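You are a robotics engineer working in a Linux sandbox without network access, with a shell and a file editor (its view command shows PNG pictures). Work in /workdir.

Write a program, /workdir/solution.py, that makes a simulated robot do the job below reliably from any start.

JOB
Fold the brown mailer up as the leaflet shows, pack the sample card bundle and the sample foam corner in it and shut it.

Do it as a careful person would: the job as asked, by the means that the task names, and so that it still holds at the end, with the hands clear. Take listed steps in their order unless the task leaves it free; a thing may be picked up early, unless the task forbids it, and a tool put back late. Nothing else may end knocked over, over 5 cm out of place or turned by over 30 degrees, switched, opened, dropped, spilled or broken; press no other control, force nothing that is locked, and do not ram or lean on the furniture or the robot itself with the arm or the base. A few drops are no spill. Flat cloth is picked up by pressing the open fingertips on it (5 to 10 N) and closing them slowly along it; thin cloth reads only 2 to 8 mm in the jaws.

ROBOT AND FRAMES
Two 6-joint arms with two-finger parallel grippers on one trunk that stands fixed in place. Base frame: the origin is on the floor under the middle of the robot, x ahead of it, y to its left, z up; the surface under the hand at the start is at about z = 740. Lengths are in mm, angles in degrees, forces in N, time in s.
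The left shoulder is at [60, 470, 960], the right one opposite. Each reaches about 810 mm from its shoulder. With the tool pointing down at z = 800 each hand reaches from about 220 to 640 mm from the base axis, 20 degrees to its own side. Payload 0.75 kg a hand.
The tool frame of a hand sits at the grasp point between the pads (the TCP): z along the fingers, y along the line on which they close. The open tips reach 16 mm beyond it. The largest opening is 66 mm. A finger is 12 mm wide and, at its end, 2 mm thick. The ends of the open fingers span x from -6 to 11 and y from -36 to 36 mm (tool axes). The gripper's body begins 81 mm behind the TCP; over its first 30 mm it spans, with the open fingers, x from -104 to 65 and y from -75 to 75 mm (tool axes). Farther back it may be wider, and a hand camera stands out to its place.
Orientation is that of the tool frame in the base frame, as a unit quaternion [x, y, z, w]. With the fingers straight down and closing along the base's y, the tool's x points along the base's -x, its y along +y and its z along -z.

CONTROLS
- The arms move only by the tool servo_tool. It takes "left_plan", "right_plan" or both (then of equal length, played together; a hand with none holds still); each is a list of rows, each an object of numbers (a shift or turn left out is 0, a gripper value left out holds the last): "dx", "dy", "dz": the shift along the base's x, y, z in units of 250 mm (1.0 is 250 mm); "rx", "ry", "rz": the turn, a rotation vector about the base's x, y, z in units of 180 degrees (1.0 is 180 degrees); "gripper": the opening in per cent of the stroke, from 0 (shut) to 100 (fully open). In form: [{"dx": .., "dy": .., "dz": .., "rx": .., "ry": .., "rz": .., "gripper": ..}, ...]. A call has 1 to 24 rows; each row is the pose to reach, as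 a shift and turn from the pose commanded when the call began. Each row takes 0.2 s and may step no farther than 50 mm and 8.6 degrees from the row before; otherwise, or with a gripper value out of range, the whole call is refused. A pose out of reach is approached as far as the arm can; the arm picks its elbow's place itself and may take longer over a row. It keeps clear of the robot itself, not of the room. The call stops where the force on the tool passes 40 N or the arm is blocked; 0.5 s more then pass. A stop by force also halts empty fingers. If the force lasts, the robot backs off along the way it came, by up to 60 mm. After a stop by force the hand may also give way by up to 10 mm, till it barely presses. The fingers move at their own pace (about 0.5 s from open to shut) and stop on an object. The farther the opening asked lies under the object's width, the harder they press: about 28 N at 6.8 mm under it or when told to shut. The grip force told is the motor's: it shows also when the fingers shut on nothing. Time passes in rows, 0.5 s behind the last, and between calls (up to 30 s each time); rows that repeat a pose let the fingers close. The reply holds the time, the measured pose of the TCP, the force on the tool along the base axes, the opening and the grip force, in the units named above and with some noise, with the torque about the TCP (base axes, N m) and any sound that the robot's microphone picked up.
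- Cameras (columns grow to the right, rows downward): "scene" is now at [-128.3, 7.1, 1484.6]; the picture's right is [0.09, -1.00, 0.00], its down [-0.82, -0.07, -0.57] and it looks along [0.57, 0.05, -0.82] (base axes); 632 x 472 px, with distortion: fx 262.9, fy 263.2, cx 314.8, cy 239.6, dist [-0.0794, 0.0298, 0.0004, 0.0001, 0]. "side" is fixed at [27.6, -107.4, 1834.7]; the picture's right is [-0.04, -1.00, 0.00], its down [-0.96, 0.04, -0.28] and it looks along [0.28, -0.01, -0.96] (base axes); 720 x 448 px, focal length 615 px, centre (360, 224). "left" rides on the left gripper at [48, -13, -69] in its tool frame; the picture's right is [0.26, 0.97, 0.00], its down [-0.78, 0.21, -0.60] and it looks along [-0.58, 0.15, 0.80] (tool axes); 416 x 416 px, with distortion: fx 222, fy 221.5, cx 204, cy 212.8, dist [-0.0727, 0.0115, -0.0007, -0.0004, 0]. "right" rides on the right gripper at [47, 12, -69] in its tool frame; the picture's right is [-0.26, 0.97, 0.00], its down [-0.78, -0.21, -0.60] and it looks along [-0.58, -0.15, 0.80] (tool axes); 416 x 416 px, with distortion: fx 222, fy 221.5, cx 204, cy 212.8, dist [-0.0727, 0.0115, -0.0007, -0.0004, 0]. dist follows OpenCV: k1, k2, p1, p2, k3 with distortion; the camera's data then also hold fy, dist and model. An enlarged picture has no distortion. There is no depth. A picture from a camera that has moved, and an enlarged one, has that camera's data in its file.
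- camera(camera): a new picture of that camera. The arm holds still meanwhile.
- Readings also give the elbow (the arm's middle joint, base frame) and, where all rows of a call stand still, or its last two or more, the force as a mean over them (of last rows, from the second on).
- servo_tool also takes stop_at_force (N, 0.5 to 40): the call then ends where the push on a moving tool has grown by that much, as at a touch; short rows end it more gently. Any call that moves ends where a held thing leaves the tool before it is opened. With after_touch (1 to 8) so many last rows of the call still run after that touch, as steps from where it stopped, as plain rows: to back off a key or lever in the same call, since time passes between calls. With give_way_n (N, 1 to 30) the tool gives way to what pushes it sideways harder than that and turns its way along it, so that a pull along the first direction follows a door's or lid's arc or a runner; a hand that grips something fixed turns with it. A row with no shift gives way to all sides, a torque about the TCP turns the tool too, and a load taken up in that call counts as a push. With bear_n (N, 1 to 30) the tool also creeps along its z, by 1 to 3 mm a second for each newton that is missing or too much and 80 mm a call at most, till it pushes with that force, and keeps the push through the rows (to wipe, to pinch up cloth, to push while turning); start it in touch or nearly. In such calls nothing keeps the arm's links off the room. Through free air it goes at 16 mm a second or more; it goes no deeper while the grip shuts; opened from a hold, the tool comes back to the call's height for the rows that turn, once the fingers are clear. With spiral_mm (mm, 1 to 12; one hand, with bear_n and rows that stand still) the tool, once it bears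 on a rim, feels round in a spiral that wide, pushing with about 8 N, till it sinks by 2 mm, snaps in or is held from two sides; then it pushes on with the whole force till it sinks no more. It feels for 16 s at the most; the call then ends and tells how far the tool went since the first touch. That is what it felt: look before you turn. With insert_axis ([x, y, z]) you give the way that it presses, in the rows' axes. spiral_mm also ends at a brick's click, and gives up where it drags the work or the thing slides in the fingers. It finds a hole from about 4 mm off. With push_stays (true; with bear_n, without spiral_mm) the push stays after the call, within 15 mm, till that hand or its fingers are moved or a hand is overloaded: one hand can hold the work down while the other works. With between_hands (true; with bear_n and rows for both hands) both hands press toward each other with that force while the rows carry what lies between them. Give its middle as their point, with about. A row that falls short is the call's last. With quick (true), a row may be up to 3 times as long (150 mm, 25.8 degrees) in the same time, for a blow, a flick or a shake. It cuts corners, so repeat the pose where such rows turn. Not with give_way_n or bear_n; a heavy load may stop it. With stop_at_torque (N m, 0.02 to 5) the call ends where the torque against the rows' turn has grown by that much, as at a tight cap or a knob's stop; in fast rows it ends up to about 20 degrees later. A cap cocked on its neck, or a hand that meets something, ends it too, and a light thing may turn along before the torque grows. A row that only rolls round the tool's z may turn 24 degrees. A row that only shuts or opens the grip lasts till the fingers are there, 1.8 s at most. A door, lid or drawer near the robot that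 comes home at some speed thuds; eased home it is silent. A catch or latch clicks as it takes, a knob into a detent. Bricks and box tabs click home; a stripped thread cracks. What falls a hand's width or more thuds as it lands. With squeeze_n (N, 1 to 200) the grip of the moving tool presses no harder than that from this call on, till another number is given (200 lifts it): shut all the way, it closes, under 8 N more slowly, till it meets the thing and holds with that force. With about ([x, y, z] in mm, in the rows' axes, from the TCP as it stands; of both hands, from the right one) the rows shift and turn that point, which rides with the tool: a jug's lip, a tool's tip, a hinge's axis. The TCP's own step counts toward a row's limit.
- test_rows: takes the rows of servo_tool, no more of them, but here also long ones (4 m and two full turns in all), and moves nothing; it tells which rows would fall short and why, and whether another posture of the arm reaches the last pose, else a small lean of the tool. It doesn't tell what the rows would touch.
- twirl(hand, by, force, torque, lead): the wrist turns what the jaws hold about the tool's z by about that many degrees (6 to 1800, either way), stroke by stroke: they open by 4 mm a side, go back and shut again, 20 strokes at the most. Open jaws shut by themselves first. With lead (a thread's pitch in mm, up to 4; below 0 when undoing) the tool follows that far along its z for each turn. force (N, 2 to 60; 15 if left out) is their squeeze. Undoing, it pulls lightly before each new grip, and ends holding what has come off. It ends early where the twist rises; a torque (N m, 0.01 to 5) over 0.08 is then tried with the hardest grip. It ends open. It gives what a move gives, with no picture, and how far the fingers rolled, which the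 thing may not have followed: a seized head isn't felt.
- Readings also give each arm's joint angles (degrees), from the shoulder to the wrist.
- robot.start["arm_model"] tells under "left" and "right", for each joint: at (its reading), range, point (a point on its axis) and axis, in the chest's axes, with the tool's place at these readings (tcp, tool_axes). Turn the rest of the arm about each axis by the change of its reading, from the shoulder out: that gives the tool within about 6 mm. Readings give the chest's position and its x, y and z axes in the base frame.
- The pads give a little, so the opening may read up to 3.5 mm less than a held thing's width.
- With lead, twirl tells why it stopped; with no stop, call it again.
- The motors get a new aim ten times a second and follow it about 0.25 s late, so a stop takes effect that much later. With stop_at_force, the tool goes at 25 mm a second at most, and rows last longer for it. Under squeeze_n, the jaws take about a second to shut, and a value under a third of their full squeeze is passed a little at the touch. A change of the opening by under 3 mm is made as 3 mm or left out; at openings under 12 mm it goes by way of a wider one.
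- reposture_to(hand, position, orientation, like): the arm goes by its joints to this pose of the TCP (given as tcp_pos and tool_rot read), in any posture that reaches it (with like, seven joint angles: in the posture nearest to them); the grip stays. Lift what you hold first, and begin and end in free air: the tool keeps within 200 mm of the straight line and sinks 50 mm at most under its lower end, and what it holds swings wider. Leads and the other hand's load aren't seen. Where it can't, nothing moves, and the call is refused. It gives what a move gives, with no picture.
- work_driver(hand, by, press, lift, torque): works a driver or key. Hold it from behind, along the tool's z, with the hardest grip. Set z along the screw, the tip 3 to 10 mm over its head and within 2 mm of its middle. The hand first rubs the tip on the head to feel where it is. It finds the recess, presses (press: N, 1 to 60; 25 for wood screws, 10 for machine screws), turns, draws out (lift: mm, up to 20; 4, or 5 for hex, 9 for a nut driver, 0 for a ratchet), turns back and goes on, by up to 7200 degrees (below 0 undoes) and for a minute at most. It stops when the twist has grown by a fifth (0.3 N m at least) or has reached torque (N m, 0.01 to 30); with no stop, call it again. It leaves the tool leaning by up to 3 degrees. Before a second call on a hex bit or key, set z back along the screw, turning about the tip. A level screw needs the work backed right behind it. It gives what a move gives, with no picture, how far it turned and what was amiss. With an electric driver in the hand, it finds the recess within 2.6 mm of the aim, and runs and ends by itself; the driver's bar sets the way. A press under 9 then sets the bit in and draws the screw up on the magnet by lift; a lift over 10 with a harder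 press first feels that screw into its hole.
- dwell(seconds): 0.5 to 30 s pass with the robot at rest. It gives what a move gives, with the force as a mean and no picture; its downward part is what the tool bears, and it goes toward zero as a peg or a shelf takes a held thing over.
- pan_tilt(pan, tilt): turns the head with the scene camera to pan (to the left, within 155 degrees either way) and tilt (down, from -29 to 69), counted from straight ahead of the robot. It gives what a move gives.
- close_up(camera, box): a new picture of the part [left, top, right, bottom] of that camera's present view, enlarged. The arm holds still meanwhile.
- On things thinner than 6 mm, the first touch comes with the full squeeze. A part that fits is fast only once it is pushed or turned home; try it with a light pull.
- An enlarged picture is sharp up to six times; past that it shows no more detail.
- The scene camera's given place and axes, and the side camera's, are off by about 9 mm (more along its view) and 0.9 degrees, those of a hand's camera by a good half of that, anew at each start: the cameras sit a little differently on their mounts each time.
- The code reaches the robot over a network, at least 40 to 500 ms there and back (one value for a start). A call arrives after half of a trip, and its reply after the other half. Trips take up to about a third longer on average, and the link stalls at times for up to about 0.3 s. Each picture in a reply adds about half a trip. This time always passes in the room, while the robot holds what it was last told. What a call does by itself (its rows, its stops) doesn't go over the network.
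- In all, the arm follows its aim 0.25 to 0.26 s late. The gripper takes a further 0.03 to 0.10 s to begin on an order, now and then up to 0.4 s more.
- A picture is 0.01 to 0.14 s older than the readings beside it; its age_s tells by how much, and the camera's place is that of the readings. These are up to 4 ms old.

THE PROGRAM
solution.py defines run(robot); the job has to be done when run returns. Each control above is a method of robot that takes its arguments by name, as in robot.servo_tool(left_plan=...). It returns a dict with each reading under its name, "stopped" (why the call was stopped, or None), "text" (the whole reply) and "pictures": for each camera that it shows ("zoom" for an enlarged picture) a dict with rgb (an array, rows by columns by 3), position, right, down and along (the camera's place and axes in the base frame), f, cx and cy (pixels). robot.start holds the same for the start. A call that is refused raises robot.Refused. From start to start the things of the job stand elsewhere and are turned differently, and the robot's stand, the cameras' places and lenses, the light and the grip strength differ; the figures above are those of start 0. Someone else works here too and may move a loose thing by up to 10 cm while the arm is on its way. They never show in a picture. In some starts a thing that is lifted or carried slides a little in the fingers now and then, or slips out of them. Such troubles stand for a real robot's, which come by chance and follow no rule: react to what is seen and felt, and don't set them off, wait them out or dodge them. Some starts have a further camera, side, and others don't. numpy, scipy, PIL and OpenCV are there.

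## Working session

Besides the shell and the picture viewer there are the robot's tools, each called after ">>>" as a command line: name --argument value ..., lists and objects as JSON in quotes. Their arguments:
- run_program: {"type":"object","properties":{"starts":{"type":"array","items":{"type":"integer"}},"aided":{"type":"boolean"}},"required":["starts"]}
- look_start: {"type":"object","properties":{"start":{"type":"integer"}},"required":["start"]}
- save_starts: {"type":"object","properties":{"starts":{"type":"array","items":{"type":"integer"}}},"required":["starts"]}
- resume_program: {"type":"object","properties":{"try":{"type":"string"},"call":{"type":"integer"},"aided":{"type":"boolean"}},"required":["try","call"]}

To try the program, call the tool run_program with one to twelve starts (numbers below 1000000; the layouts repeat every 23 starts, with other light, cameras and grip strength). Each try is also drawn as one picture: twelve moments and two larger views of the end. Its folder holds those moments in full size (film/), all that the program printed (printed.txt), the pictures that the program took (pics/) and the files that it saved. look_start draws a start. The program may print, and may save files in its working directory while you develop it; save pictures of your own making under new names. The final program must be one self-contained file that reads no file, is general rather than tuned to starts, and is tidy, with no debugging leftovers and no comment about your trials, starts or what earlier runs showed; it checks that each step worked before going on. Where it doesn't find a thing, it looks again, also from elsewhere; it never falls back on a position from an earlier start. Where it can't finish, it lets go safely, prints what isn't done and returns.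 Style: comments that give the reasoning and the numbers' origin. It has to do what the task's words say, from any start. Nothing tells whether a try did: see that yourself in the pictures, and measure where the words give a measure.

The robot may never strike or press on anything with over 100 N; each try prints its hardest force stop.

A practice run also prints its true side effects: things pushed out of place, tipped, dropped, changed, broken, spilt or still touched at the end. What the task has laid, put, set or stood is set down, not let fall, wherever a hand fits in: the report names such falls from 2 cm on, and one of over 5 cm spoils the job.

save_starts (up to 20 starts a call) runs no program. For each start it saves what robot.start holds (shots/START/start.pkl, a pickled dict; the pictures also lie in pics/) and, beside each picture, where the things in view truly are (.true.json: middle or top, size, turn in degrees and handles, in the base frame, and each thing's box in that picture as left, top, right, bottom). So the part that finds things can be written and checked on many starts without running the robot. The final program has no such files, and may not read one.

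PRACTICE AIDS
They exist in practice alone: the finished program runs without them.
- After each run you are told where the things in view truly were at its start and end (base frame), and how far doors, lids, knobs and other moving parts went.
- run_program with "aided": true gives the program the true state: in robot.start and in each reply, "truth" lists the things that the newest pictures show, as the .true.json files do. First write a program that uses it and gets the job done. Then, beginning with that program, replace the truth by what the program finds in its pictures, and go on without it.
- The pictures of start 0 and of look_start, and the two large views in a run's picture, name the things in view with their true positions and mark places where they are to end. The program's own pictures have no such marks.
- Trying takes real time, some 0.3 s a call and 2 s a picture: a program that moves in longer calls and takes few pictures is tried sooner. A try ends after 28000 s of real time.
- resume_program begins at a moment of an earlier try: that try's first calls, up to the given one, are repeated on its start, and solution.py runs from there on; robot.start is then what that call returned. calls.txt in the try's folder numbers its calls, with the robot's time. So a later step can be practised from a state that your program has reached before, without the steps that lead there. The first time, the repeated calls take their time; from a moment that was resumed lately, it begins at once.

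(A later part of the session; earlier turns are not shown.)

```bash
cd /workdir; cat src/h_fold.py
```

```text
# ---------------------------------------------------------------- folding
def flank(hand):
    """The hand leaning so far outward that the finger's flank, not its end, bears on a double wall."""
    return aim([-1.3 * SIDE[hand], 0.1, -1], [0, -1, 0])


class Folder(Hands):
    def handles(self, goal):
        """For each hand a spot and an orientation to slide the mailer by: easy here and at the goal, and far apart."""
        folds, ends, options = self.mailer.folds, (self.mailer, goal), {}
        for hand, s in SIDE.items():
            leaning = [aim([0.1, 0.45 * s, -1], camera) for camera in ([0, -s, 0], [-1, 0, 0])]
            choices = [((s * x, y, 5), R) for x, y, creases in (
                (30, 15, []), (70, 15, [f'{hand} front ear', f'{hand} back ear']), (125, -15, [f'{hand} outer']), (125, 35, [f'{hand} outer']),
                (195, 0, [f'{hand} outer', f'{hand} inner']), (115, 85, ['back']), (60, 88, ['back']), (55, 170, ['back']))
                if all(abs(folds[name]) < 8 for name in creases) for R in leaning]
            if folds[f'{hand} inner'] + folds[f'{hand} top'] > 160:
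                choices = [((s * 75, -24, 65), self.mailer.axes @ flank(hand))]
            options[hand] = [(self.comfort(hand, [self.handle_way(m, *choice, -10) for m in ends], ends), choice) for choice in choices]

        def merit(pair):
            (left_margin, left), (right_margin, right) = pair
            apart = min((m.world(left[0]) - m.world(right[0]))[1] for m in ends)
            margins = np.array([left_margin, right_margin, (apart - 120) / 2])
            return (np.minimum(margins, 10) + 2 * np.minimum(margins, 0)).sum() + 0.04 * min(apart, 260)

        return [choice for _, choice in max(itertools.product(*options.values()), key=merit)]

    def handle_way(self, mailer, spot, R, lift=0, push=(0, 0, 0)):
        """A hand on a double wall turns with the mailer; a fingertip on a flat panel need not."""
        if spot[2] > 5:
            R = yawed(mailer.yaw - self.mailer.yaw) @ R
        return Way(mailer.world(spot) + lift * UP - R @ TIP, R, 0, push)

    def drag(self, goal):
        """Slides the mailer toward a place with both hands, turning it by 40 degrees at most."""
        start = self.mailer
        goal = start.toward(goal, min(1, 40 / max(abs(wrap(goal.yaw - start.yaw)), 1)))
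        handles = dict(zip(HANDS, self.handles(goal)))
        self.say('drag', *[h[0] for h in handles.values()])

        def at(hand, mailer, lift=0, push=(0, 0, 0)):
            return self.handle_way(mailer, *handles[hand], lift, push)

        self.swing(**{hand: at(hand, start, 105) for hand in HANDS})
        self.move({hand: [at(hand, start, 11)] for hand in HANDS})
        for hand in HANDS:
            self.press(hand, at(hand, start, 0, -13 * UP))
        along = {hand: at(hand, goal).p - at(hand, start).p for hand in HANDS}
        parts = np.linspace(0, 1, 2 + int(max(map(np.linalg.norm, along.values())) / 9))[1:]
        # The soft arms are led by the 3 N that the sliding takes.
        push = {hand: 3 * way / max(np.linalg.norm(way), 15) - 13 * UP for hand, way in along.items()}
        self.move({hand: [at(hand, start.toward(goal, part), 0, push[hand]) for part in parts] for hand in HANDS}, free=False)
        for hand in HANDS:
            self.shift(hand, 15 * UP, step=6, free=False)
        self.move({hand: [at(hand, goal, 105)] for hand in HANDS})
        self.rest(*HANDS)
        self.mailer = goal
        self.look()

    def place(self, goal, within=12):
        """Slides the mailer until it is near a place; a pull that left it short is made so much longer the next time."""
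        target = goal
        for _ in range(6):
            if self.mailer.off(goal) < within:
                return
            if self.mailer.off(goal) < 20 and self.mailer.off(target) < 20:
                target = Mailer(goal.x + (target.x - self.mailer.x) / 2, goal.y + (target.y - self.mailer.y) / 2, goal.yaw)
            self.drag(target)
        if self.mailer.off(goal) > 2 * within:
            raise Failed('the mailer could not be slid into place')

    def grip_at(self, crease, outward, camera):
        """Poses with one fingertip at a crease and the hand tilted away from the other finger."""
        crease, outward = np.array([*crease, 4.0]), np.array([*outward, 0.0])

        def grip(tilt, opening, width=None, inset=0, lift=0, force=0):
            R = rot(np.cross(outward, UP), tilt) @ aim(-UP, camera)
            return self.way(crease - inset * outward + lift * UP, R, opening, finger(R, -outward, width or opening), -force * UP)

        return grip

    def land(self, hand, grip, inset, force, clear=0.8):
        """Stands the inner fingertip on its spot with the outer one just off the table; returns that tilt.

        The board is 3 mm thick, which is less than 3 degrees across the open hand, so the level is found by touch.
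        """
        inward = self.mailer.axes.T @ (grip(0, OPEN, inset=1).p - grip(0, OPEN).p)
        spot = self.mailer.local(grip(0, OPEN, inset=inset).p + grip(0, OPEN).R @ TIP) + OPEN / 2 * inward

        def tips():
            R = self.arm[hand].pose()[1]
            return [self.where(hand, finger(R, self.mailer.axes @ inward * s, OPEN)) for s in (1, -1)]

        # The probing is done 4 mm farther out, where the outer finger is sure to find the table.
        self.swing(**{hand: grip(-2, OPEN, inset=inset - 4, lift=100)})
        self.settle(hand, grip(2, OPEN, inset=inset - 4, lift=12))
        self.press(hand, grip(2, OPEN, inset=inset - 4, force=14))
        board = tips()[0]
        self.touch(hand, grip(-6, OPEN, inset=inset - 4, force=9))
        wanted = np.clip(np.degrees((tips()[1][2] - board[2]) / OPEN) + clear, -2.8, -1)
        level, miss = wanted, (spot - board) @ inward - 4
        for _ in range(4):
            self.arm[hand].trim = self.arm[hand].trim + self.mailer.axes @ inward * miss
            self.touch(hand, grip(level + 1, OPEN, inset=inset, lift=8))
            self.press(hand, grip(level, OPEN, inset=inset, force=force))
            inner, outer = tips()
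            miss, tilt = (spot - inner) @ inward, np.degrees((outer[2] - inner[2]) / OPEN)
            self.say('landed', inner - spot, tilt, wanted, self.arm[hand].force)
            if tilt > wanted + 1.4:                  # the outer finger stands on the board's edge
                spot, miss = spot - 1.5 * inward, miss - 1.5
                continue
            level += wanted - tilt
            if abs(miss) < 1.8:
                break
        return level

    def first_lift(self, hand, grip, span, tilt, force=21):
        """Bites a flat panel between its crease and its free edge, span mm away, and tilts it up.

        Only the friction of the inner fingertip holds against the squeeze, so that is limited to 0.6 of the push.
        """
        while tilt > 25 and self.comfort(hand, [grip(tilt + 3, OPEN)]) == -np.inf:
            tilt -= 3
        level, shut = self.land(hand, grip, 1, force), span - 14
        self.touch(hand, *[grip(level, shut, (OPEN + span) / 2, inset=1, force=force)] * 2, steady=True, squeeze_n=0.6 * force)
        held = self.arm[hand].width
        self.say('bitten', held, self.reply[hand + '_grip_force'], self.arm[hand].force)
        if held > span - 11:
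            self.touch(hand, grip(tilt, shut, held, force=0.75 * force), turn=6)
            self.say('tilted', self.arm[hand].width, self.reply[hand + '_grip_force'], self.arm[hand].force)
            # Leaning by over 40 degrees, a fingertip catches in the board and would carry it off.
            self.touch(hand, grip(25, shut, held, force=12), turn=6)
        self.shift(hand, 0 * UP, OPEN, free=False, squeeze_n=200)
        self.shift(hand, 10 * UP, free=False)
        self.go(hand, grip(25, OPEN, lift=110))

    def side_way(self, hand, u, z, lean, opening, outer=False, Y=-12, push=(0, 0, 0), lift=0):
        """A pose for a side wall: the inner (or outer) fingertip u mm out from the middle, the hand leaning outward."""
        s = SIDE[hand]
        R = aim([-s * np.tan(np.radians(lean)), 0.08, -1], [0, 1, 0])
        return self.way([s * u, Y, z], R, opening, finger(R, [s if outer else -s, 0, 0], opening), push)

    def raise_side(self, hand):
        def at(radius, angle, opening=OPEN):
            return self.side_way(hand, HALF_X + radius * np.cos(np.radians(angle)), radius * np.sin(np.radians(angle)), 44, opening, True, Y=0)

        self.swing(**{hand: at(175, 31, 40)})
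        self.go(hand, at(145, 8, 40))
        self.touch(hand, at(138, 2, 40), at(79, 3, 40), step=9)
        self.note('under')
        for part in ((at(70, 15, 40), at(58, 28, 46)), (at(52, 45, 60),), (at(52, 62), at(54, 76))):
            self.touch(hand, *part, step=6)
            self.note('raised')
        self.touch(hand, at(60, 50), at(110, 28), step=14)
        self.go(hand, at(175, 36), at(205, 46))

    def roll_side(self, hand):
        s = SIDE[hand]

        def at(u, z, lean, opening, force=0):
            R = aim([-s * np.tan(np.radians(lean)), 0.22, -1], [0, 1, 0])
            return self.way([s * u, 10, z], R, opening, finger(R, [-s, 0, 0], opening), -force * UP)

        if self.mailer.folds[f'{hand} top'] < 20:
            start, over = (200, 76, 1), ((160, 85, 3), (107, 92, 7), (90, 88, 15), (74, 81, 24))
        else:
            # A wall that has sprung back lies like a roof; the outer finger has to pass under its ridge.
            start, over = (105, 82, 24), ((88, 77, 25), (74, 76, 25))
        self.swing(**{hand: at(200, 170, 1, OPEN)})
        self.go(hand, at(*start, OPEN))
        # The outer finger stands the outer wall upright first, or the inner wall would come down on top of an ear.
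        self.touch(hand, *[at(*place, OPEN) for place in over], at(62, 75, 25, OPEN), at(61, 74, 25, 52), at(60, 74, 25, 41), step=5, turn=3)
        self.note('roll 74')
        self.touch(hand, at(60, 62, 15, 39), at(61, 51, 8, 37), step=5, turn=3)
        self.note('roll 61')
        self.touch(hand, at(66, 46, 5, 32), at(74, 45, 2, 24), at(80, 46, 0, 17), at(86, 47, 0, 6, 2),
                   *[at(89, 47, 0, 0, 5)] * 3, step=5, turn=3)
        self.note('roll 89')

    def seat_side(self, hand):
        """While one hand squeezes the double wall, the other presses its ridge down until the tabs click.

        The jaws creep shut on three boards, 9 mm; if they stay wider, an ear is caught and pressing would only crush it.
        """
        s, other = SIDE[hand], OTHER[hand]
        for _ in range(6):
            if self.arm[hand].width > 9:
                self.wait(1)
        if self.arm[hand].width > 14:
            return
        middle = self.where(hand)
        lean, turn = np.radians([70, 35])
        fingers = [s * np.sin(lean) * np.cos(turn), np.sin(lean) * np.sin(turn), -np.cos(lean)]
        R = rot(fingers, 12 * s) @ aim(fingers, -UP)

        def at(back, lift, force=0):
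            return self.way([middle[0] + 7 * s, middle[1] - 48, 75 + lift] - back * R[:, 2], R, 0, push=-force * UP)

        self.reposture(other, at(120, 30).p, at(120, 30).R, -1)
        self.go(other, at(50, 10), at(0, 9), step=20)
        self.note('over')
        clicks, self.patience = self.clicks, self.patience + 1
        self.press(other, at(0, 0, 8))
        self.touch(other, at(0, -1, 22))
        # The squeeze holds the wall and the ears by friction, so it is eased as the tabs go down into their slots.
        p, grip = self.arm[hand].pose(self.arm[hand].wanted)
        for squeeze in (9, 5, 3):
            self.touch(hand, *[Way(p, grip, 0, -7 * UP)] * 3, squeeze_n=squeeze)
        self.foot(hand, 'eased')
        self.touch(hand, *[Way(p, grip, 20)] * 3, squeeze_n=200)
        self.foot(hand, 'opened')
        # The readings run some 6 N above the push, and the robot stops at 40 N.
        for force in (25, 28, 31, 34):
            if self.clicks > clicks or not self.touch(other, at(0, -2, force)):
                break
            self.foot(hand, 'pressed %d' % force)
        self.shift(other, 7 * UP, step=6, free=False)
        self.go(other, at(50, 6), at(120, 30))

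    def hook_lid(self):
        """One finger slides under the lifted wing and raises the lid far enough for the hand to get behind it."""
        def at(X, angle, lean=44, lift=0):
            # The tip keeps to the lower half of the gap under the wing; on the table it would jam.
            a, height = np.radians(angle), lift + 0.25 * min(self.mailer.folds['left wing'], 22) * (angle == 0) + 1.5 * (angle > 0)
            R = rot([1, 0, 0], 0.4 * angle) @ aim([np.tan(np.radians(lean)), 0, -1], [0, 1, 0])
            return self.way([X, HALF_Y + 122 * np.cos(a), height + 122 * np.sin(a)], R, 40, finger(R, [-1, 0, 0], 40))

        self.swing(left=at(-200, 0, lift=95))
        self.go('left', at(-160, 0, lift=10))
        self.touch('left', at(-150, 0), at(-108, 0), step=9)
        self.note('under')
        self.touch('left', at(-98, 8, 48), at(-92, 20, 55), at(-90, 35, 60), at(-90, 57, 60), step=9)
        self.note('hooked')
        self.touch('left', at(-92, 32, 60), at(-125, 12, 52), step=14)
        self.go('left', at(-190, 14, 52), at(-220, 14, 52, 70))

    def fold_back(self):
        def at(angle, radius, back, X=-56, force=0):
            a = np.radians(angle)
            return self.way([X, HALF_Y + radius * np.cos(a), 1.5 + radius * np.sin(a)], aim(-np.array(back), -UP), 0,
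                            push=force * np.array([0, -np.sin(a), np.cos(a)]))

        low, flat, steep = (-0.75, 0.38, 0.55), (-0.85, 0.45, 0.28), (-0.65, 0.55, 0.52)
        self.swing(left=at(29, 220, low, -150))
        self.go('left', at(8, 190, low, -115))
        self.touch('left', at(8.3, 177, low, -66), step=10)
        self.note('in')
        self.touch('left', at(20, 172, flat), at(33, 150, flat), at(45, 110, flat, force=1), at(58, 82, flat, force=1),
                   at(70, 68, flat, -50, 2), step=12)
        self.note('70')
        self.touch('left', at(85, 55, steep, -25, 3), at(100, 52, steep, -5, 4), at(114, 50, steep, 0, 6), at(128, 50, steep, 0, 10))
        self.note('over')
        self.touch('left', at(110, 51, steep, 0), at(85, 55, steep, -20), at(52, 60, steep), step=12)
        self.go('left', at(45, 150, steep, -200))

    def raise_front(self, hand):
        """Shuts the hand over the lifted wall, whose edge rides up the outer finger; True if it did."""
        grip = self.grip_at((SIDE[hand] * 48, -HALF_Y), (0, -1), [SIDE[hand], 0, 0])
        self.swing(**{hand: grip(-1, OPEN, inset=3, lift=110)})
        self.settle(hand, grip(-1, OPEN, inset=3, lift=45))
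        self.press(hand, grip(-1, OPEN, inset=3, force=10))
        self.touch(hand, *[grip(-1, w, inset=3, force=10) for w in (58, 50, 40, 30, 20, 12)])
        self.note('shut %.0f' % self.reply[hand + '_grip_force'])
        stood = self.arm[hand].width < 25
        if stood:
            self.touch(hand, grip(15, 12, inset=3, force=10))
        self.touch(hand, grip(0, 60, inset=6, lift=8), step=10)
        self.go(hand, grip(0, 60, inset=6, lift=100))
        return stood

    def overfold_front(self, hand):
        s = SIDE[hand]
        R = aim([-0.1 * s, 0.28, -1], [s, 0, 0])

        def at(angle, radius=50, force=0):
            a = np.radians(angle)
            return self.way([35 * s, -HALF_Y - radius * np.cos(a), 1.5 + radius * np.sin(a)], R, 0, push=force * np.array([0, np.sin(a), np.cos(a)]))

        self.swing(**{hand: at(60, 140)})
        self.go(hand, at(50, 100), at(29, 64))
        self.touch(hand, at(33, 54), at(45, 42, 1), at(70, 42, 1), at(100, 47, 3), at(130, force=5), step=8)
        self.note('130')
        self.touch(hand, at(143, force=13), at(154, force=24), step=3)
        self.note('152')
        self.touch(hand, at(140), at(110), at(80), at(60), step=14)
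        self.go(hand, at(70, 140))

    def sweep_front_ear(self, hand):
        """Leads the ear past a right angle with one finger's inner face, low down, or the wall would fold instead."""
        s = SIDE[hand]

        def at(angle, radius=40, z=10, opening=34):
            a, roll = np.radians([angle, np.clip(angle, -30, 90)])
            ahead = np.array([-s * np.sin(roll), np.cos(roll), 0])
            R = aim([0, np.interp(angle, [45, 95, 115], [0.14, 0, -0.15]), -1], [s * np.cos(roll), np.sin(roll), 0])
            return self.way([s * (90 + radius * np.cos(a)), radius * np.sin(a) - HALF_Y, z], R, opening, finger(R, -ahead, opening))

        self.swing(**{hand: at(-62, 42, 110, 50)})
        self.go(hand, at(-62, 42, 14, 50), step=20)
        self.touch(hand, *[at(a) for a in (-30, 0, 30, 60, 90, 112)], step=7, turn=7)
        self.note('112')
        self.touch(hand, at(90), at(65), at(42), step=12, turn=8)
        self.go(hand, at(42, 40, 85))

    def pinch_front_ear(self, hand):
        """One finger takes the ear on round while the other backs the wall, which would keep any outward bend."""
        s = SIDE[hand]
        R = aim([-0.2 * s, 0, -1], [s, 0, 0])

        def at(angle, radius, behind, z=34):
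            a = np.radians(angle)
            opening = radius * np.sin(a) + behind
            return self.way([s * (90 + radius * np.cos(a)), radius * np.sin(a) - HALF_Y, z], R, opening, finger(R, [0, 1, 0], opening))

        # The wall leans out by up to 19 mm at its top; the finger keeps clear of that until it is behind the wall.
        self.go(hand, at(10, 42, 26, 85), at(10, 42, 26), step=25)
        self.follow(hand, at(50, 34, 26), at(80, 32, 26), at(97, 32, 24))
        self.note('97')
        self.follow(hand, at(104, 32, 8), at(130, 32, 4))
        self.note('130')
        self.arm[hand].trim = self.arm[hand].trim / 2
        # 11 mm are the two boards and the wedge of a fold of 170 degrees, which springs back to a right angle.
        self.touch(hand, at(150, 33, 2), *[at(163, 34, 1)] * 3, step=7)
        self.note('pinched')
        self.arm[hand].trim = np.zeros(3)
        self.touch(hand, at(150, 33, 2), at(125, 32, 4), at(95, 32, 6), at(60, 36, 14), step=10)
        self.go(hand, at(55, 40, 14, 130))

    def fold_front_ear(self, hand):
        self.sweep_front_ear(hand)
        self.pinch_front_ear(hand)

    def fold_back_ear(self, hand):
        s = SIDE[hand]

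        def at(angle, radius=42, up=18, lift=0):
            lean = np.interp(angle, [90, 160], [0, 1])
            R = aim([-s * (0.8 - 0.45 * lean), 0.12 * lean, -1], [s, 0, 0])
            return self.way(self.mailer.but({f'{hand} back ear': angle}).on(f'{hand} back ear', s * (90 + radius), HALF_Y + up) + lift * UP, R, 0)

        def point(X, Y, z):
            return self.way([s * X, Y, z], aim([-s * 0.8, 0, -1], [s, 0, 0]), 0)

        self.swing(**{hand: point(230, 92, 110)})
        self.go(hand, point(175, 92, 14))
        self.touch(hand, point(134, 90, 10), step=10)
        self.touch(hand, *[at(a, 44, 12) for a in (0, 25, 50)])
        self.note('50')
        self.touch(hand, *[at(a) for a in (75, 100, 125)])
        self.note('125')
        self.touch(hand, at(150))
        self.note('150')
        self.touch(hand, at(115), at(90), at(60, 50), step=12, turn=8)
        self.go(hand, at(45, 75, lift=85))

    def clamp_ear(self, hand):
        """Grips a back ear and presses it down on the base: that stands the back wall upright and pins the mailer."""
        s, ear = SIDE[hand], f'{hand} back ear'
        now = self.mailer.folds['back']

        def at(wall, opening, lift=0, force=0):
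            point = self.mailer.but({'back': wall, ear: 90}).on(ear, s * 123, HALF_Y + 22)
            R = aim([0, np.interp(wall, [55, 90], [0.05, 0.27]), -1], [0, 1, 0])
            return self.way(point + lift * UP, R, opening, push=-force * UP)

        self.swing(**{hand: at(now, 50, 90)})
        self.go(hand, at(now, 50), step=20)
        self.touch(hand, at(now, 0), at(now, 0), at(now, 0), steady=True)
        self.note('gripped')
        self.touch(hand, *[at(wall, 0, force=force) for wall, force in zip(np.linspace(now, 92, 4)[1:], (4, 8, 20))])
        self.note('clamped')

    def hold_edge(self, hand, Y, force):
        """Bears on a double wall's outer edge with the flank lying flat, clear of the lid and its wings."""
        s = SIDE[hand]
        self.hold(hand, (s * 87, Y, 69), aim([-3.7 * s, 0, -1], [0, -1, 0]), force)

    def hold_wall(self, hand, Y, force):
        """Bears on a double wall with the finger's flank; its thin end would cut into the narrow top strip."""
        s = SIDE[hand]
        self.hold(hand, (s * 75, Y, 65), flank(hand), force)

    def wing_way(self, hand, angle, radius, opening, lift=0):
        """The front fingertip on a circle round the wing's crease, which moves forward as the lid gives.

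        While it pushes forward it keeps low, near the lid's hinge, or the lid would fold instead of the wing.
        """
        s, a = SIDE[hand], np.radians(angle)
        R = aim([-1.8 * s, 0, -1], [s, 0, 0])
        Y = HALF_Y - np.interp(angle, [0, 30, 60, 100], [0, 6, 6, 0]) - radius * np.sin(a)
        return self.way([s * (82 + radius * np.cos(a)), Y, lift + np.interp(angle, [60, 110], [89, 104])], R, opening,
                        finger(R, [0, -1, 0], opening))

    def pinch_wing(self, hand):
        """One finger sweeps the wing round while the other stays behind the lid; then they pinch the two flat."""
        def at(*place):
            return self.wing_way(hand, *place)

        self.swing(**{hand: at(-10, 130, 0, 110)})
        self.go(hand, at(-20, 75, 0, 40), at(-28, 40, 0))
        self.follow(hand, at(0, 36, 0), at(25, 36, 22), at(45, 36, 36))
        self.note('45')
        self.follow(hand, at(65, 37, 48), at(85, 38, 54))
        self.note('85')
        self.follow(hand, at(108, 38, 54), at(132, 38, 48))
        self.note('132')
        self.arm[hand].trim = self.arm[hand].trim / 2
        self.touch(hand, at(155, 37, 26), *[at(175, 37, 0)] * 3, step=9)
        self.shift(hand, 0 * UP, free=False)
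        self.note('pinched')
        if self.arm[hand].width < 3:                 # two boards read 6 mm
            raise Blocked(f'the {hand} wing has slipped off the finger')

    def release_wing(self, hand):
        def at(*place):
            return self.wing_way(hand, *place)

        self.arm[hand].trim = np.zeros(3)
        self.touch(hand, at(172, 37, 12), at(150, 40, 32), at(120, 48, 60), at(85, 56, 66, 8), step=14)
        self.go(hand, at(30, 110, 66, 80))

    @staticmethod
    def lid_spot(hand, lid, flap, reach):
        """The place on the outside of the flap (reach > 0) or of the lid (reach < 0), counted from their crease."""
        a, b = np.radians([lid, lid + flap * (reach > 0)])
        return np.array([SIDE[hand] * 15, HALF_Y - 109.5 * np.sin(a) - reach * np.sin(b) + 1.5 * np.cos(b),
                         64.4 + 109.5 * np.cos(a) + reach * np.cos(b) + 1.5 * np.sin(b)])

    def lid_way(self, hand, point, lean, opening, front=True, force=0):
        """The front (or back) fingertip at a point; high up the hand leans toward its shoulder to stay in reach."""
        s = SIDE[hand]
        R = aim([-s * np.interp(point[2], [90, 160], [0.2, 0.6]), np.tan(np.radians(lean)), -1], [s, 0, 0])
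        return self.way(point, R, opening, finger(R, [0, -1 if front else 1, 0], opening), -force * UP)

    def fold_flap(self, hand):
        def at(flap, reach=42, lean=0):
            return self.lid_way(hand, self.lid_spot(hand, 3, flap, reach), lean, 0)

        self.swing(**{hand: at(0, 85)})
        self.go(hand, at(-20, 75), at(-28, 46), step=25)
        self.follow(hand, *[at(flap) for flap in (0, 25, 50, 75)])
        self.note('75')
        self.follow(hand, at(97, 40, 5), at(118, 40, 12))
        self.note('118')
        self.arm[hand].trim = np.zeros(3)
        self.touch(hand, at(90), at(60, 46), step=14)
        self.go(hand, at(45, 90))

    def shut_lid(self, hand):
        """The front finger bends the flap and leads the lid down; the back finger then cradles the lid against it."""
        def spot(*place):
            return self.lid_spot(hand, *place)

        def at(*place):
            return self.lid_way(hand, *place)

        def cradle(lid, flap, reach, back):
            point = spot(lid, flap, reach)
            gap = spot(lid, flap, -back) - point
            return at(point, np.degrees(np.arctan2(gap[2], gap[1])), min(np.linalg.norm(gap), OPEN))

        lid, flap = self.mailer.folds['lid'], self.mailer.folds['flap']
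        self.swing(**{hand: at(spot(lid, flap, 42) + 55 * UP, -5, 54)})
        self.go(hand, at(spot(lid, flap - 15, 48), -8, 54), step=25)
        self.follow(hand, at(spot(lid + 3, 85, 40), -10, 54), at(spot(lid + 2, 104, 40), -12, 49))
        self.note('0/104')
        self.follow(hand, cradle(lid + 4, 112, 39, 30), cradle(max(lid + 4, 22), 113, 38, 33))
        self.note('22/113')
        self.follow(hand, cradle(36, 115, 38, 40), cradle(50, 118, 38, 48))
        self.note('50/118')
        self.follow(hand, cradle(58, 118, 36, 48), cradle(67, 112, 28, 48))
        self.note('67/112')
        # The jaws open only little by little, so that the lid cannot spring up and let the flap out again.
        self.touch(hand, at(spot(72, 0, -44), 3, 50, False, 2), at(spot(80, 0, -40), -5, 56, False, 4))
        self.note('80')
        self.touch(hand, at(spot(90, 0, -38), -5, OPEN, False, 11))
        self.note('90')
        # The other hand leaves first, outward, while this one keeps the box down.
        self.shift(OTHER[hand], [SIDE[hand] * -8, 0, 4], step=4, free=False)
        self.shift(OTHER[hand], [SIDE[hand] * -50, 0, 25], step=15)
        self.note('left')
        self.touch(hand, at(spot(90, 0, -38) + 25 * UP, -5, OPEN, False))
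        self.go(hand, at(spot(90, 0, -38) + 110 * UP, -5, OPEN, False))
```

```bash
cd /workdir; cat src/j_job.py
```

```text
# ---------------------------------------------------------------- the job
class Job(Packer):
    def work_place(self, x, y, yaw, footholds):
        """The place nearest to x, y at which the fingertips find the table under the given spots of the mailer."""
        def cost(place):
            short = 6 - depth_in(self.room.table, place.world([(*spot, 0) for spot in footholds])).min()
            return 20 * max(short, 0) + 2 * abs(place.x - x) + abs(place.y - y)

        return min((Mailer(x + dx, y + dy, yaw) for dx in range(0, 31, 10) for dy in range(-100, 1, 10)), key=cost)

    @staticmethod
    def swept(stations):
        """Points of the flat blank's outline as it is slid through some places."""
        corners = np.vstack([panel['outline'] for panel in PANELS.values()])
        corners = np.c_[corners, np.zeros(len(corners))]
        return np.vstack([a.toward(b, part).world(corners) for a, b in zip(stations, stations[1:]) for part in np.linspace(0.15, 1, 7)])

    def route(self, goal):
        """Places to slide the blank through so that its lid passes the leaflet."""
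        start = self.mailer
        routes = [[goal]] + [[Mailer(start.x, y, yaw), goal] for y in (goal.y, goal.y + 45) for yaw in (start.yaw, goal.yaw)]
        return max(routes, key=lambda route: min(self.room.off_leaflet(self.swept([start] + route)), 10) - 2 * len(route))

    def clear(self):
        for hand in HANDS:
            if self.arm[hand].push.any():
                self.let_go(hand)
        self.rest(*HANDS)

    def attempt(self, act):
        """Does a step, anew if the mailer was moved meanwhile, and takes the hands away; True if it ran to its end.

        One stop may be the joints' friction; at the second the step is broken off.
        """
        for _ in range(4):
            trouble, self.patience = None, 1
            try:
                act()
            except (Moved, Blocked) as reason:
                trouble = reason
            self.patience = np.inf
            if trouble:
                self.say('TROUBLE', trouble)
                self.retreat()
            self.clear()
            if not isinstance(trouble, Moved):
                return trouble is None
            self.look()
        raise trouble

    def crease(self, name, least, expected, place, act, tries=4):
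        """Works a crease, with the mailer in its place, until it is seen to stay folded by at least so much."""
        while self.mailer.folds[name] < least:
            if tries == 0:
                raise Failed(f'the {name} panel does not stay folded')
            tries -= 1
            done = self.attempt(lambda: (self.place(place), act()))
            self.look(expected if done else {}, [name])

    def loosen(self, name, least, most, hand, place, crease, outward, camera, span):
        """Lifts a flat panel toward most degrees, again and again, until it stays off the table by least."""
        def act():
            self.first_lift(hand, self.grip_at(crease, outward, camera), span, min(54, most - max(self.mailer.folds[name], 0)))

        self.crease(name, least, {name: least + 5}, place, act, 6)

    def make_space(self):
        self.for_back = self.work_place(338, 112, -65, [(60, -120), (-150, 178)])
        self.for_front = self.work_place(395, 10, -90, [(-232, -26), (232, -26), (-125, -95), (125, -95)])
        self.for_box = self.work_place(345, self.for_front.y, -90, [(-235, 0), (235, 0)])
        self.for_ears = Mailer(self.for_box.x - 7, self.for_box.y, -94)
        route = self.route(self.for_back)
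        lying = self.swept([self.mailer] + route)
        later = self.swept([self.for_back, self.for_front, self.for_box])
        for name in PACKING:
            self.put_aside(name, np.vstack([lying, later[later[:, 0] < 540]]))
        self.look()
        for place in self.route(self.for_back)[:-1]:
            self.place(place, 25)

    def raise_back_wall(self):
        def act():
            self.hold('right', (75, -41), aim([-0.75, 0, -1], [0, -1, 0]), 20)
            if self.mailer.folds['back'] < 16:
                self.hook_lid()
            self.fold_back()

        # The front wall's first lift needs the room that the lid will take.
        self.loosen('front', 22, 68, 'left', self.for_back, (60, -HALF_Y), (0, -1), [-1, 0, 0], 63)
        self.loosen('left wing', 10, 45, 'left', self.for_back, (-82, 178), (-1, 0), [0, 1, 0], 56)
        self.crease('back', 44, {'back': 58}, self.for_back, act)

    def raise_front_wall(self):
        def act():
            self.hold('right', (76, 20), aim([-0.75, 0.05, -1], [1, 0, 0]), 19)
            if self.mailer.folds['front'] > 42 or self.raise_front('left'):
                self.overfold_front('left')

        # So do the first lifts of the inner walls need the room that the ears will take.
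        for hand, s in SIDE.items():
            self.loosen(f'{hand} inner', 14, 60, hand, self.for_front, (s * 163.1, -26), (s, 0), [0, -1, 0], 63)
        self.crease('front', 72, {'front': 84, 'left front ear': -30, 'right front ear': -30}, self.for_front, act)

    def fold_ears(self):
        beside_left = ((-75, 30), aim([0.75, 0, -1], [-0.87, -0.5, 0]))
        for hand, wall, place, fold, holder in (
                ('left', 'front', self.for_front, self.fold_front_ear, ((66, 5), aim([-0.7, 0, -1], [1, 0, 0]))),
                ('right', 'front', self.for_front, self.fold_front_ear, beside_left),
                ('right', 'back', self.for_ears, self.fold_back_ear, beside_left),
                ('left', 'back', self.for_ears, self.fold_back_ear, ((20, 0), aim([-0.2, 0, -1], [-1, 0, 0])))):
            ear = f'{hand} {wall} ear'
            self.crease(ear, 68, {ear: 86}, place, lambda: (self.hold(OTHER[hand], *holder, 20), fold(hand)))

    def build_right(self):
        self.clamp_ear('left')
        self.roll_side('right')
        self.shift('left', 0 * UP, 30)
        self.shift('left', [0, -25, 110])

    def build_left(self):
        self.hold('right', (46, 2), aim([-0.22, 0.28, -1], [0, 1, 0]), 24)
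        if self.mailer.folds['left outer'] < 20:
            self.raise_side('left')
        self.roll_side('left')
        self.shift('right', [4, 0, 14], step=6, free=False)
        self.shift('right', [25, -15, 75])
        self.shift('right', [60, -40, 20])

    def build_side(self, hand, roll):
        outer, top, inner = (f'{hand} {part}' for part in ('outer', 'top', 'inner'))
        upright = dict.fromkeys((outer, top, inner, 'front', 'back', f'{hand} front ear', f'{hand} back ear'), 90)

        def act():
            # Under a wall that has sprung back there is no room for a finger to slide the mailer by.
            self.place(self.for_front, 12 if self.mailer.folds[top] < 20 else 40)
            roll()
            self.seat_side(hand)
            self.shift(hand, 0 * UP, OPEN)
            self.shift(hand, [0, -20, 90])

        for _ in range(3):
            # A wall that is not locked springs back, its top strip creased or not, and so does the back wall.
            back = min(self.mailer.folds['back'] + 8, 90)
            sprung = [{outer: 50, top: 39, inner: 71, 'back': back}, {outer: 50, top: 2, inner: 64, 'back': back}]
            self.attempt(act)
            if self.look_among([upright, {}] + sprung, [f'{hand} wing']) is upright:
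                # The tabs have caught; a push on the middle of the wall takes them right home.
                self.attempt(lambda: self.hold_wall(hand, -10, 24))
                return self.look(upright)
            self.look({}, [outer, 'back'])
        raise Failed(f'the {hand} wall is not locked')

    def build_right_side(self):
        def act():
            self.hold('left', (-12, 0), aim([0.22, 0, -1], [1, -0.2, 0]), 22)
            self.raise_side('right')

        self.crease('right outer', 20, {'right outer': 34}, self.for_front, act)
        self.look({}, ['back'])
        self.build_side('right', self.build_right)

    def pack_both(self):
        self.place(self.for_box)
        self.make_room(self.pack('card bundle'))
        self.lift_off('left')
        self.pack('foam corner')
        self.lift_off('right')
        self.look()

    def crease_lid(self):
        def right_wing():
            self.hold_wall('left', -20, 20)
            self.pinch_wing('right')
            self.release_wing('right')

        def left_wing_and_flap():
            self.hold_wall('right', -20, 20)
            self.pinch_wing('left')
            self.touch('left', Way(*self.arm['left'].pose(), 0, -7 * UP))
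            self.let_go('right')
            self.fold_flap('right')
            self.rest('right')
            self.release_wing('left')

        self.crease('right wing', 80, {'right wing': 93}, self.for_box, right_wing)
        self.crease('flap', 48, {'left wing': 100, 'flap': 64}, self.for_box, left_wing_and_flap)

    def is_shut(self):
        """Shut, the top is one evenly lit brown plane right up to the front wall, and nothing brown stands out round it.

        The flap of a lid that is 6 mm ajar shows as a strip half as bright as the top.
        """
        view = self.look({'lid': 90, 'flap': 90})
        top = view.project(self.mailer.world(np.stack(np.broadcast_arrays(np.arange(-70, 71, 2), np.arange(-51, 47, 2)[:, None], 66), -1)))
        rows = np.percentile(sample(view.bright, top), 80, axis=1)      # passes over the print
        _, pixels, across, outline = seen_edges(view, self.mailer)
        around = sample(view.brown, (pixels + 9 * view.scale(self.mailer) * across)[outline, None])
        self.say('shut?', rows.min() / rows.max(), (around > 0.08).mean(), np.median(sample(view.brown, top)))
        return rows.min() > 0.8 * rows.max() and (around > 0.08).mean() < 0.06 and np.median(sample(view.brown, top)) > 0.08

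    def shut(self):
        for _ in range(3):
            self.attempt(lambda: (self.place(self.for_box), self.hold_edge('left', -10, 18), self.shut_lid('right')))
            if self.is_shut():
                return
            self.look({'lid': 45, 'flap': 70}, ['lid', 'flap'])
            self.mailer.folds['lid'] = min(self.mailer.folds['lid'], 50)
        raise Failed('the lid is not shut')

    def steps(self):
        return [('cal', 'finding the mailer', self.prepare),
                ('space', 'making room', self.make_space),
                ('back', 'raising the back wall', self.raise_back_wall),
                ('front', 'raising the front wall', self.raise_front_wall),
                ('ears', 'folding the ears in', self.fold_ears),
                ('right', 'locking the right wall', self.build_right_side),
                ('left', 'locking the left wall', lambda: self.build_side('left', self.build_left)),
                ('packed', 'packing the card bundle and the foam corner', self.pack_both),
                ('wings', 'folding the wings and the flap in', self.crease_lid),
                ('shut', 'shutting the lid', self.shut)]

    def back_off(self):
        """Lets go by undoing the last moves, which also puts back what a hand carries, and takes the hands away."""
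        self.patience = np.inf
        with contextlib.suppress(Failed, self.robot.Refused):
            self.retreat()
            for hand in HANDS:
                self.reposture(hand, REST[hand], DOWN)


def run(robot):
    job = Job(robot)
    steps = job.steps()
    for number, (_, _, step) in enumerate(steps):
        try:
            step()
        except (Failed, robot.Refused) as reason:
            job.back_off()
            print(f'Stopped: {reason}. Not done:', ', '.join(title for _, title, _ in steps[number:]) + '.')
            return
    print('The mailer is folded, packed and shut.')
```

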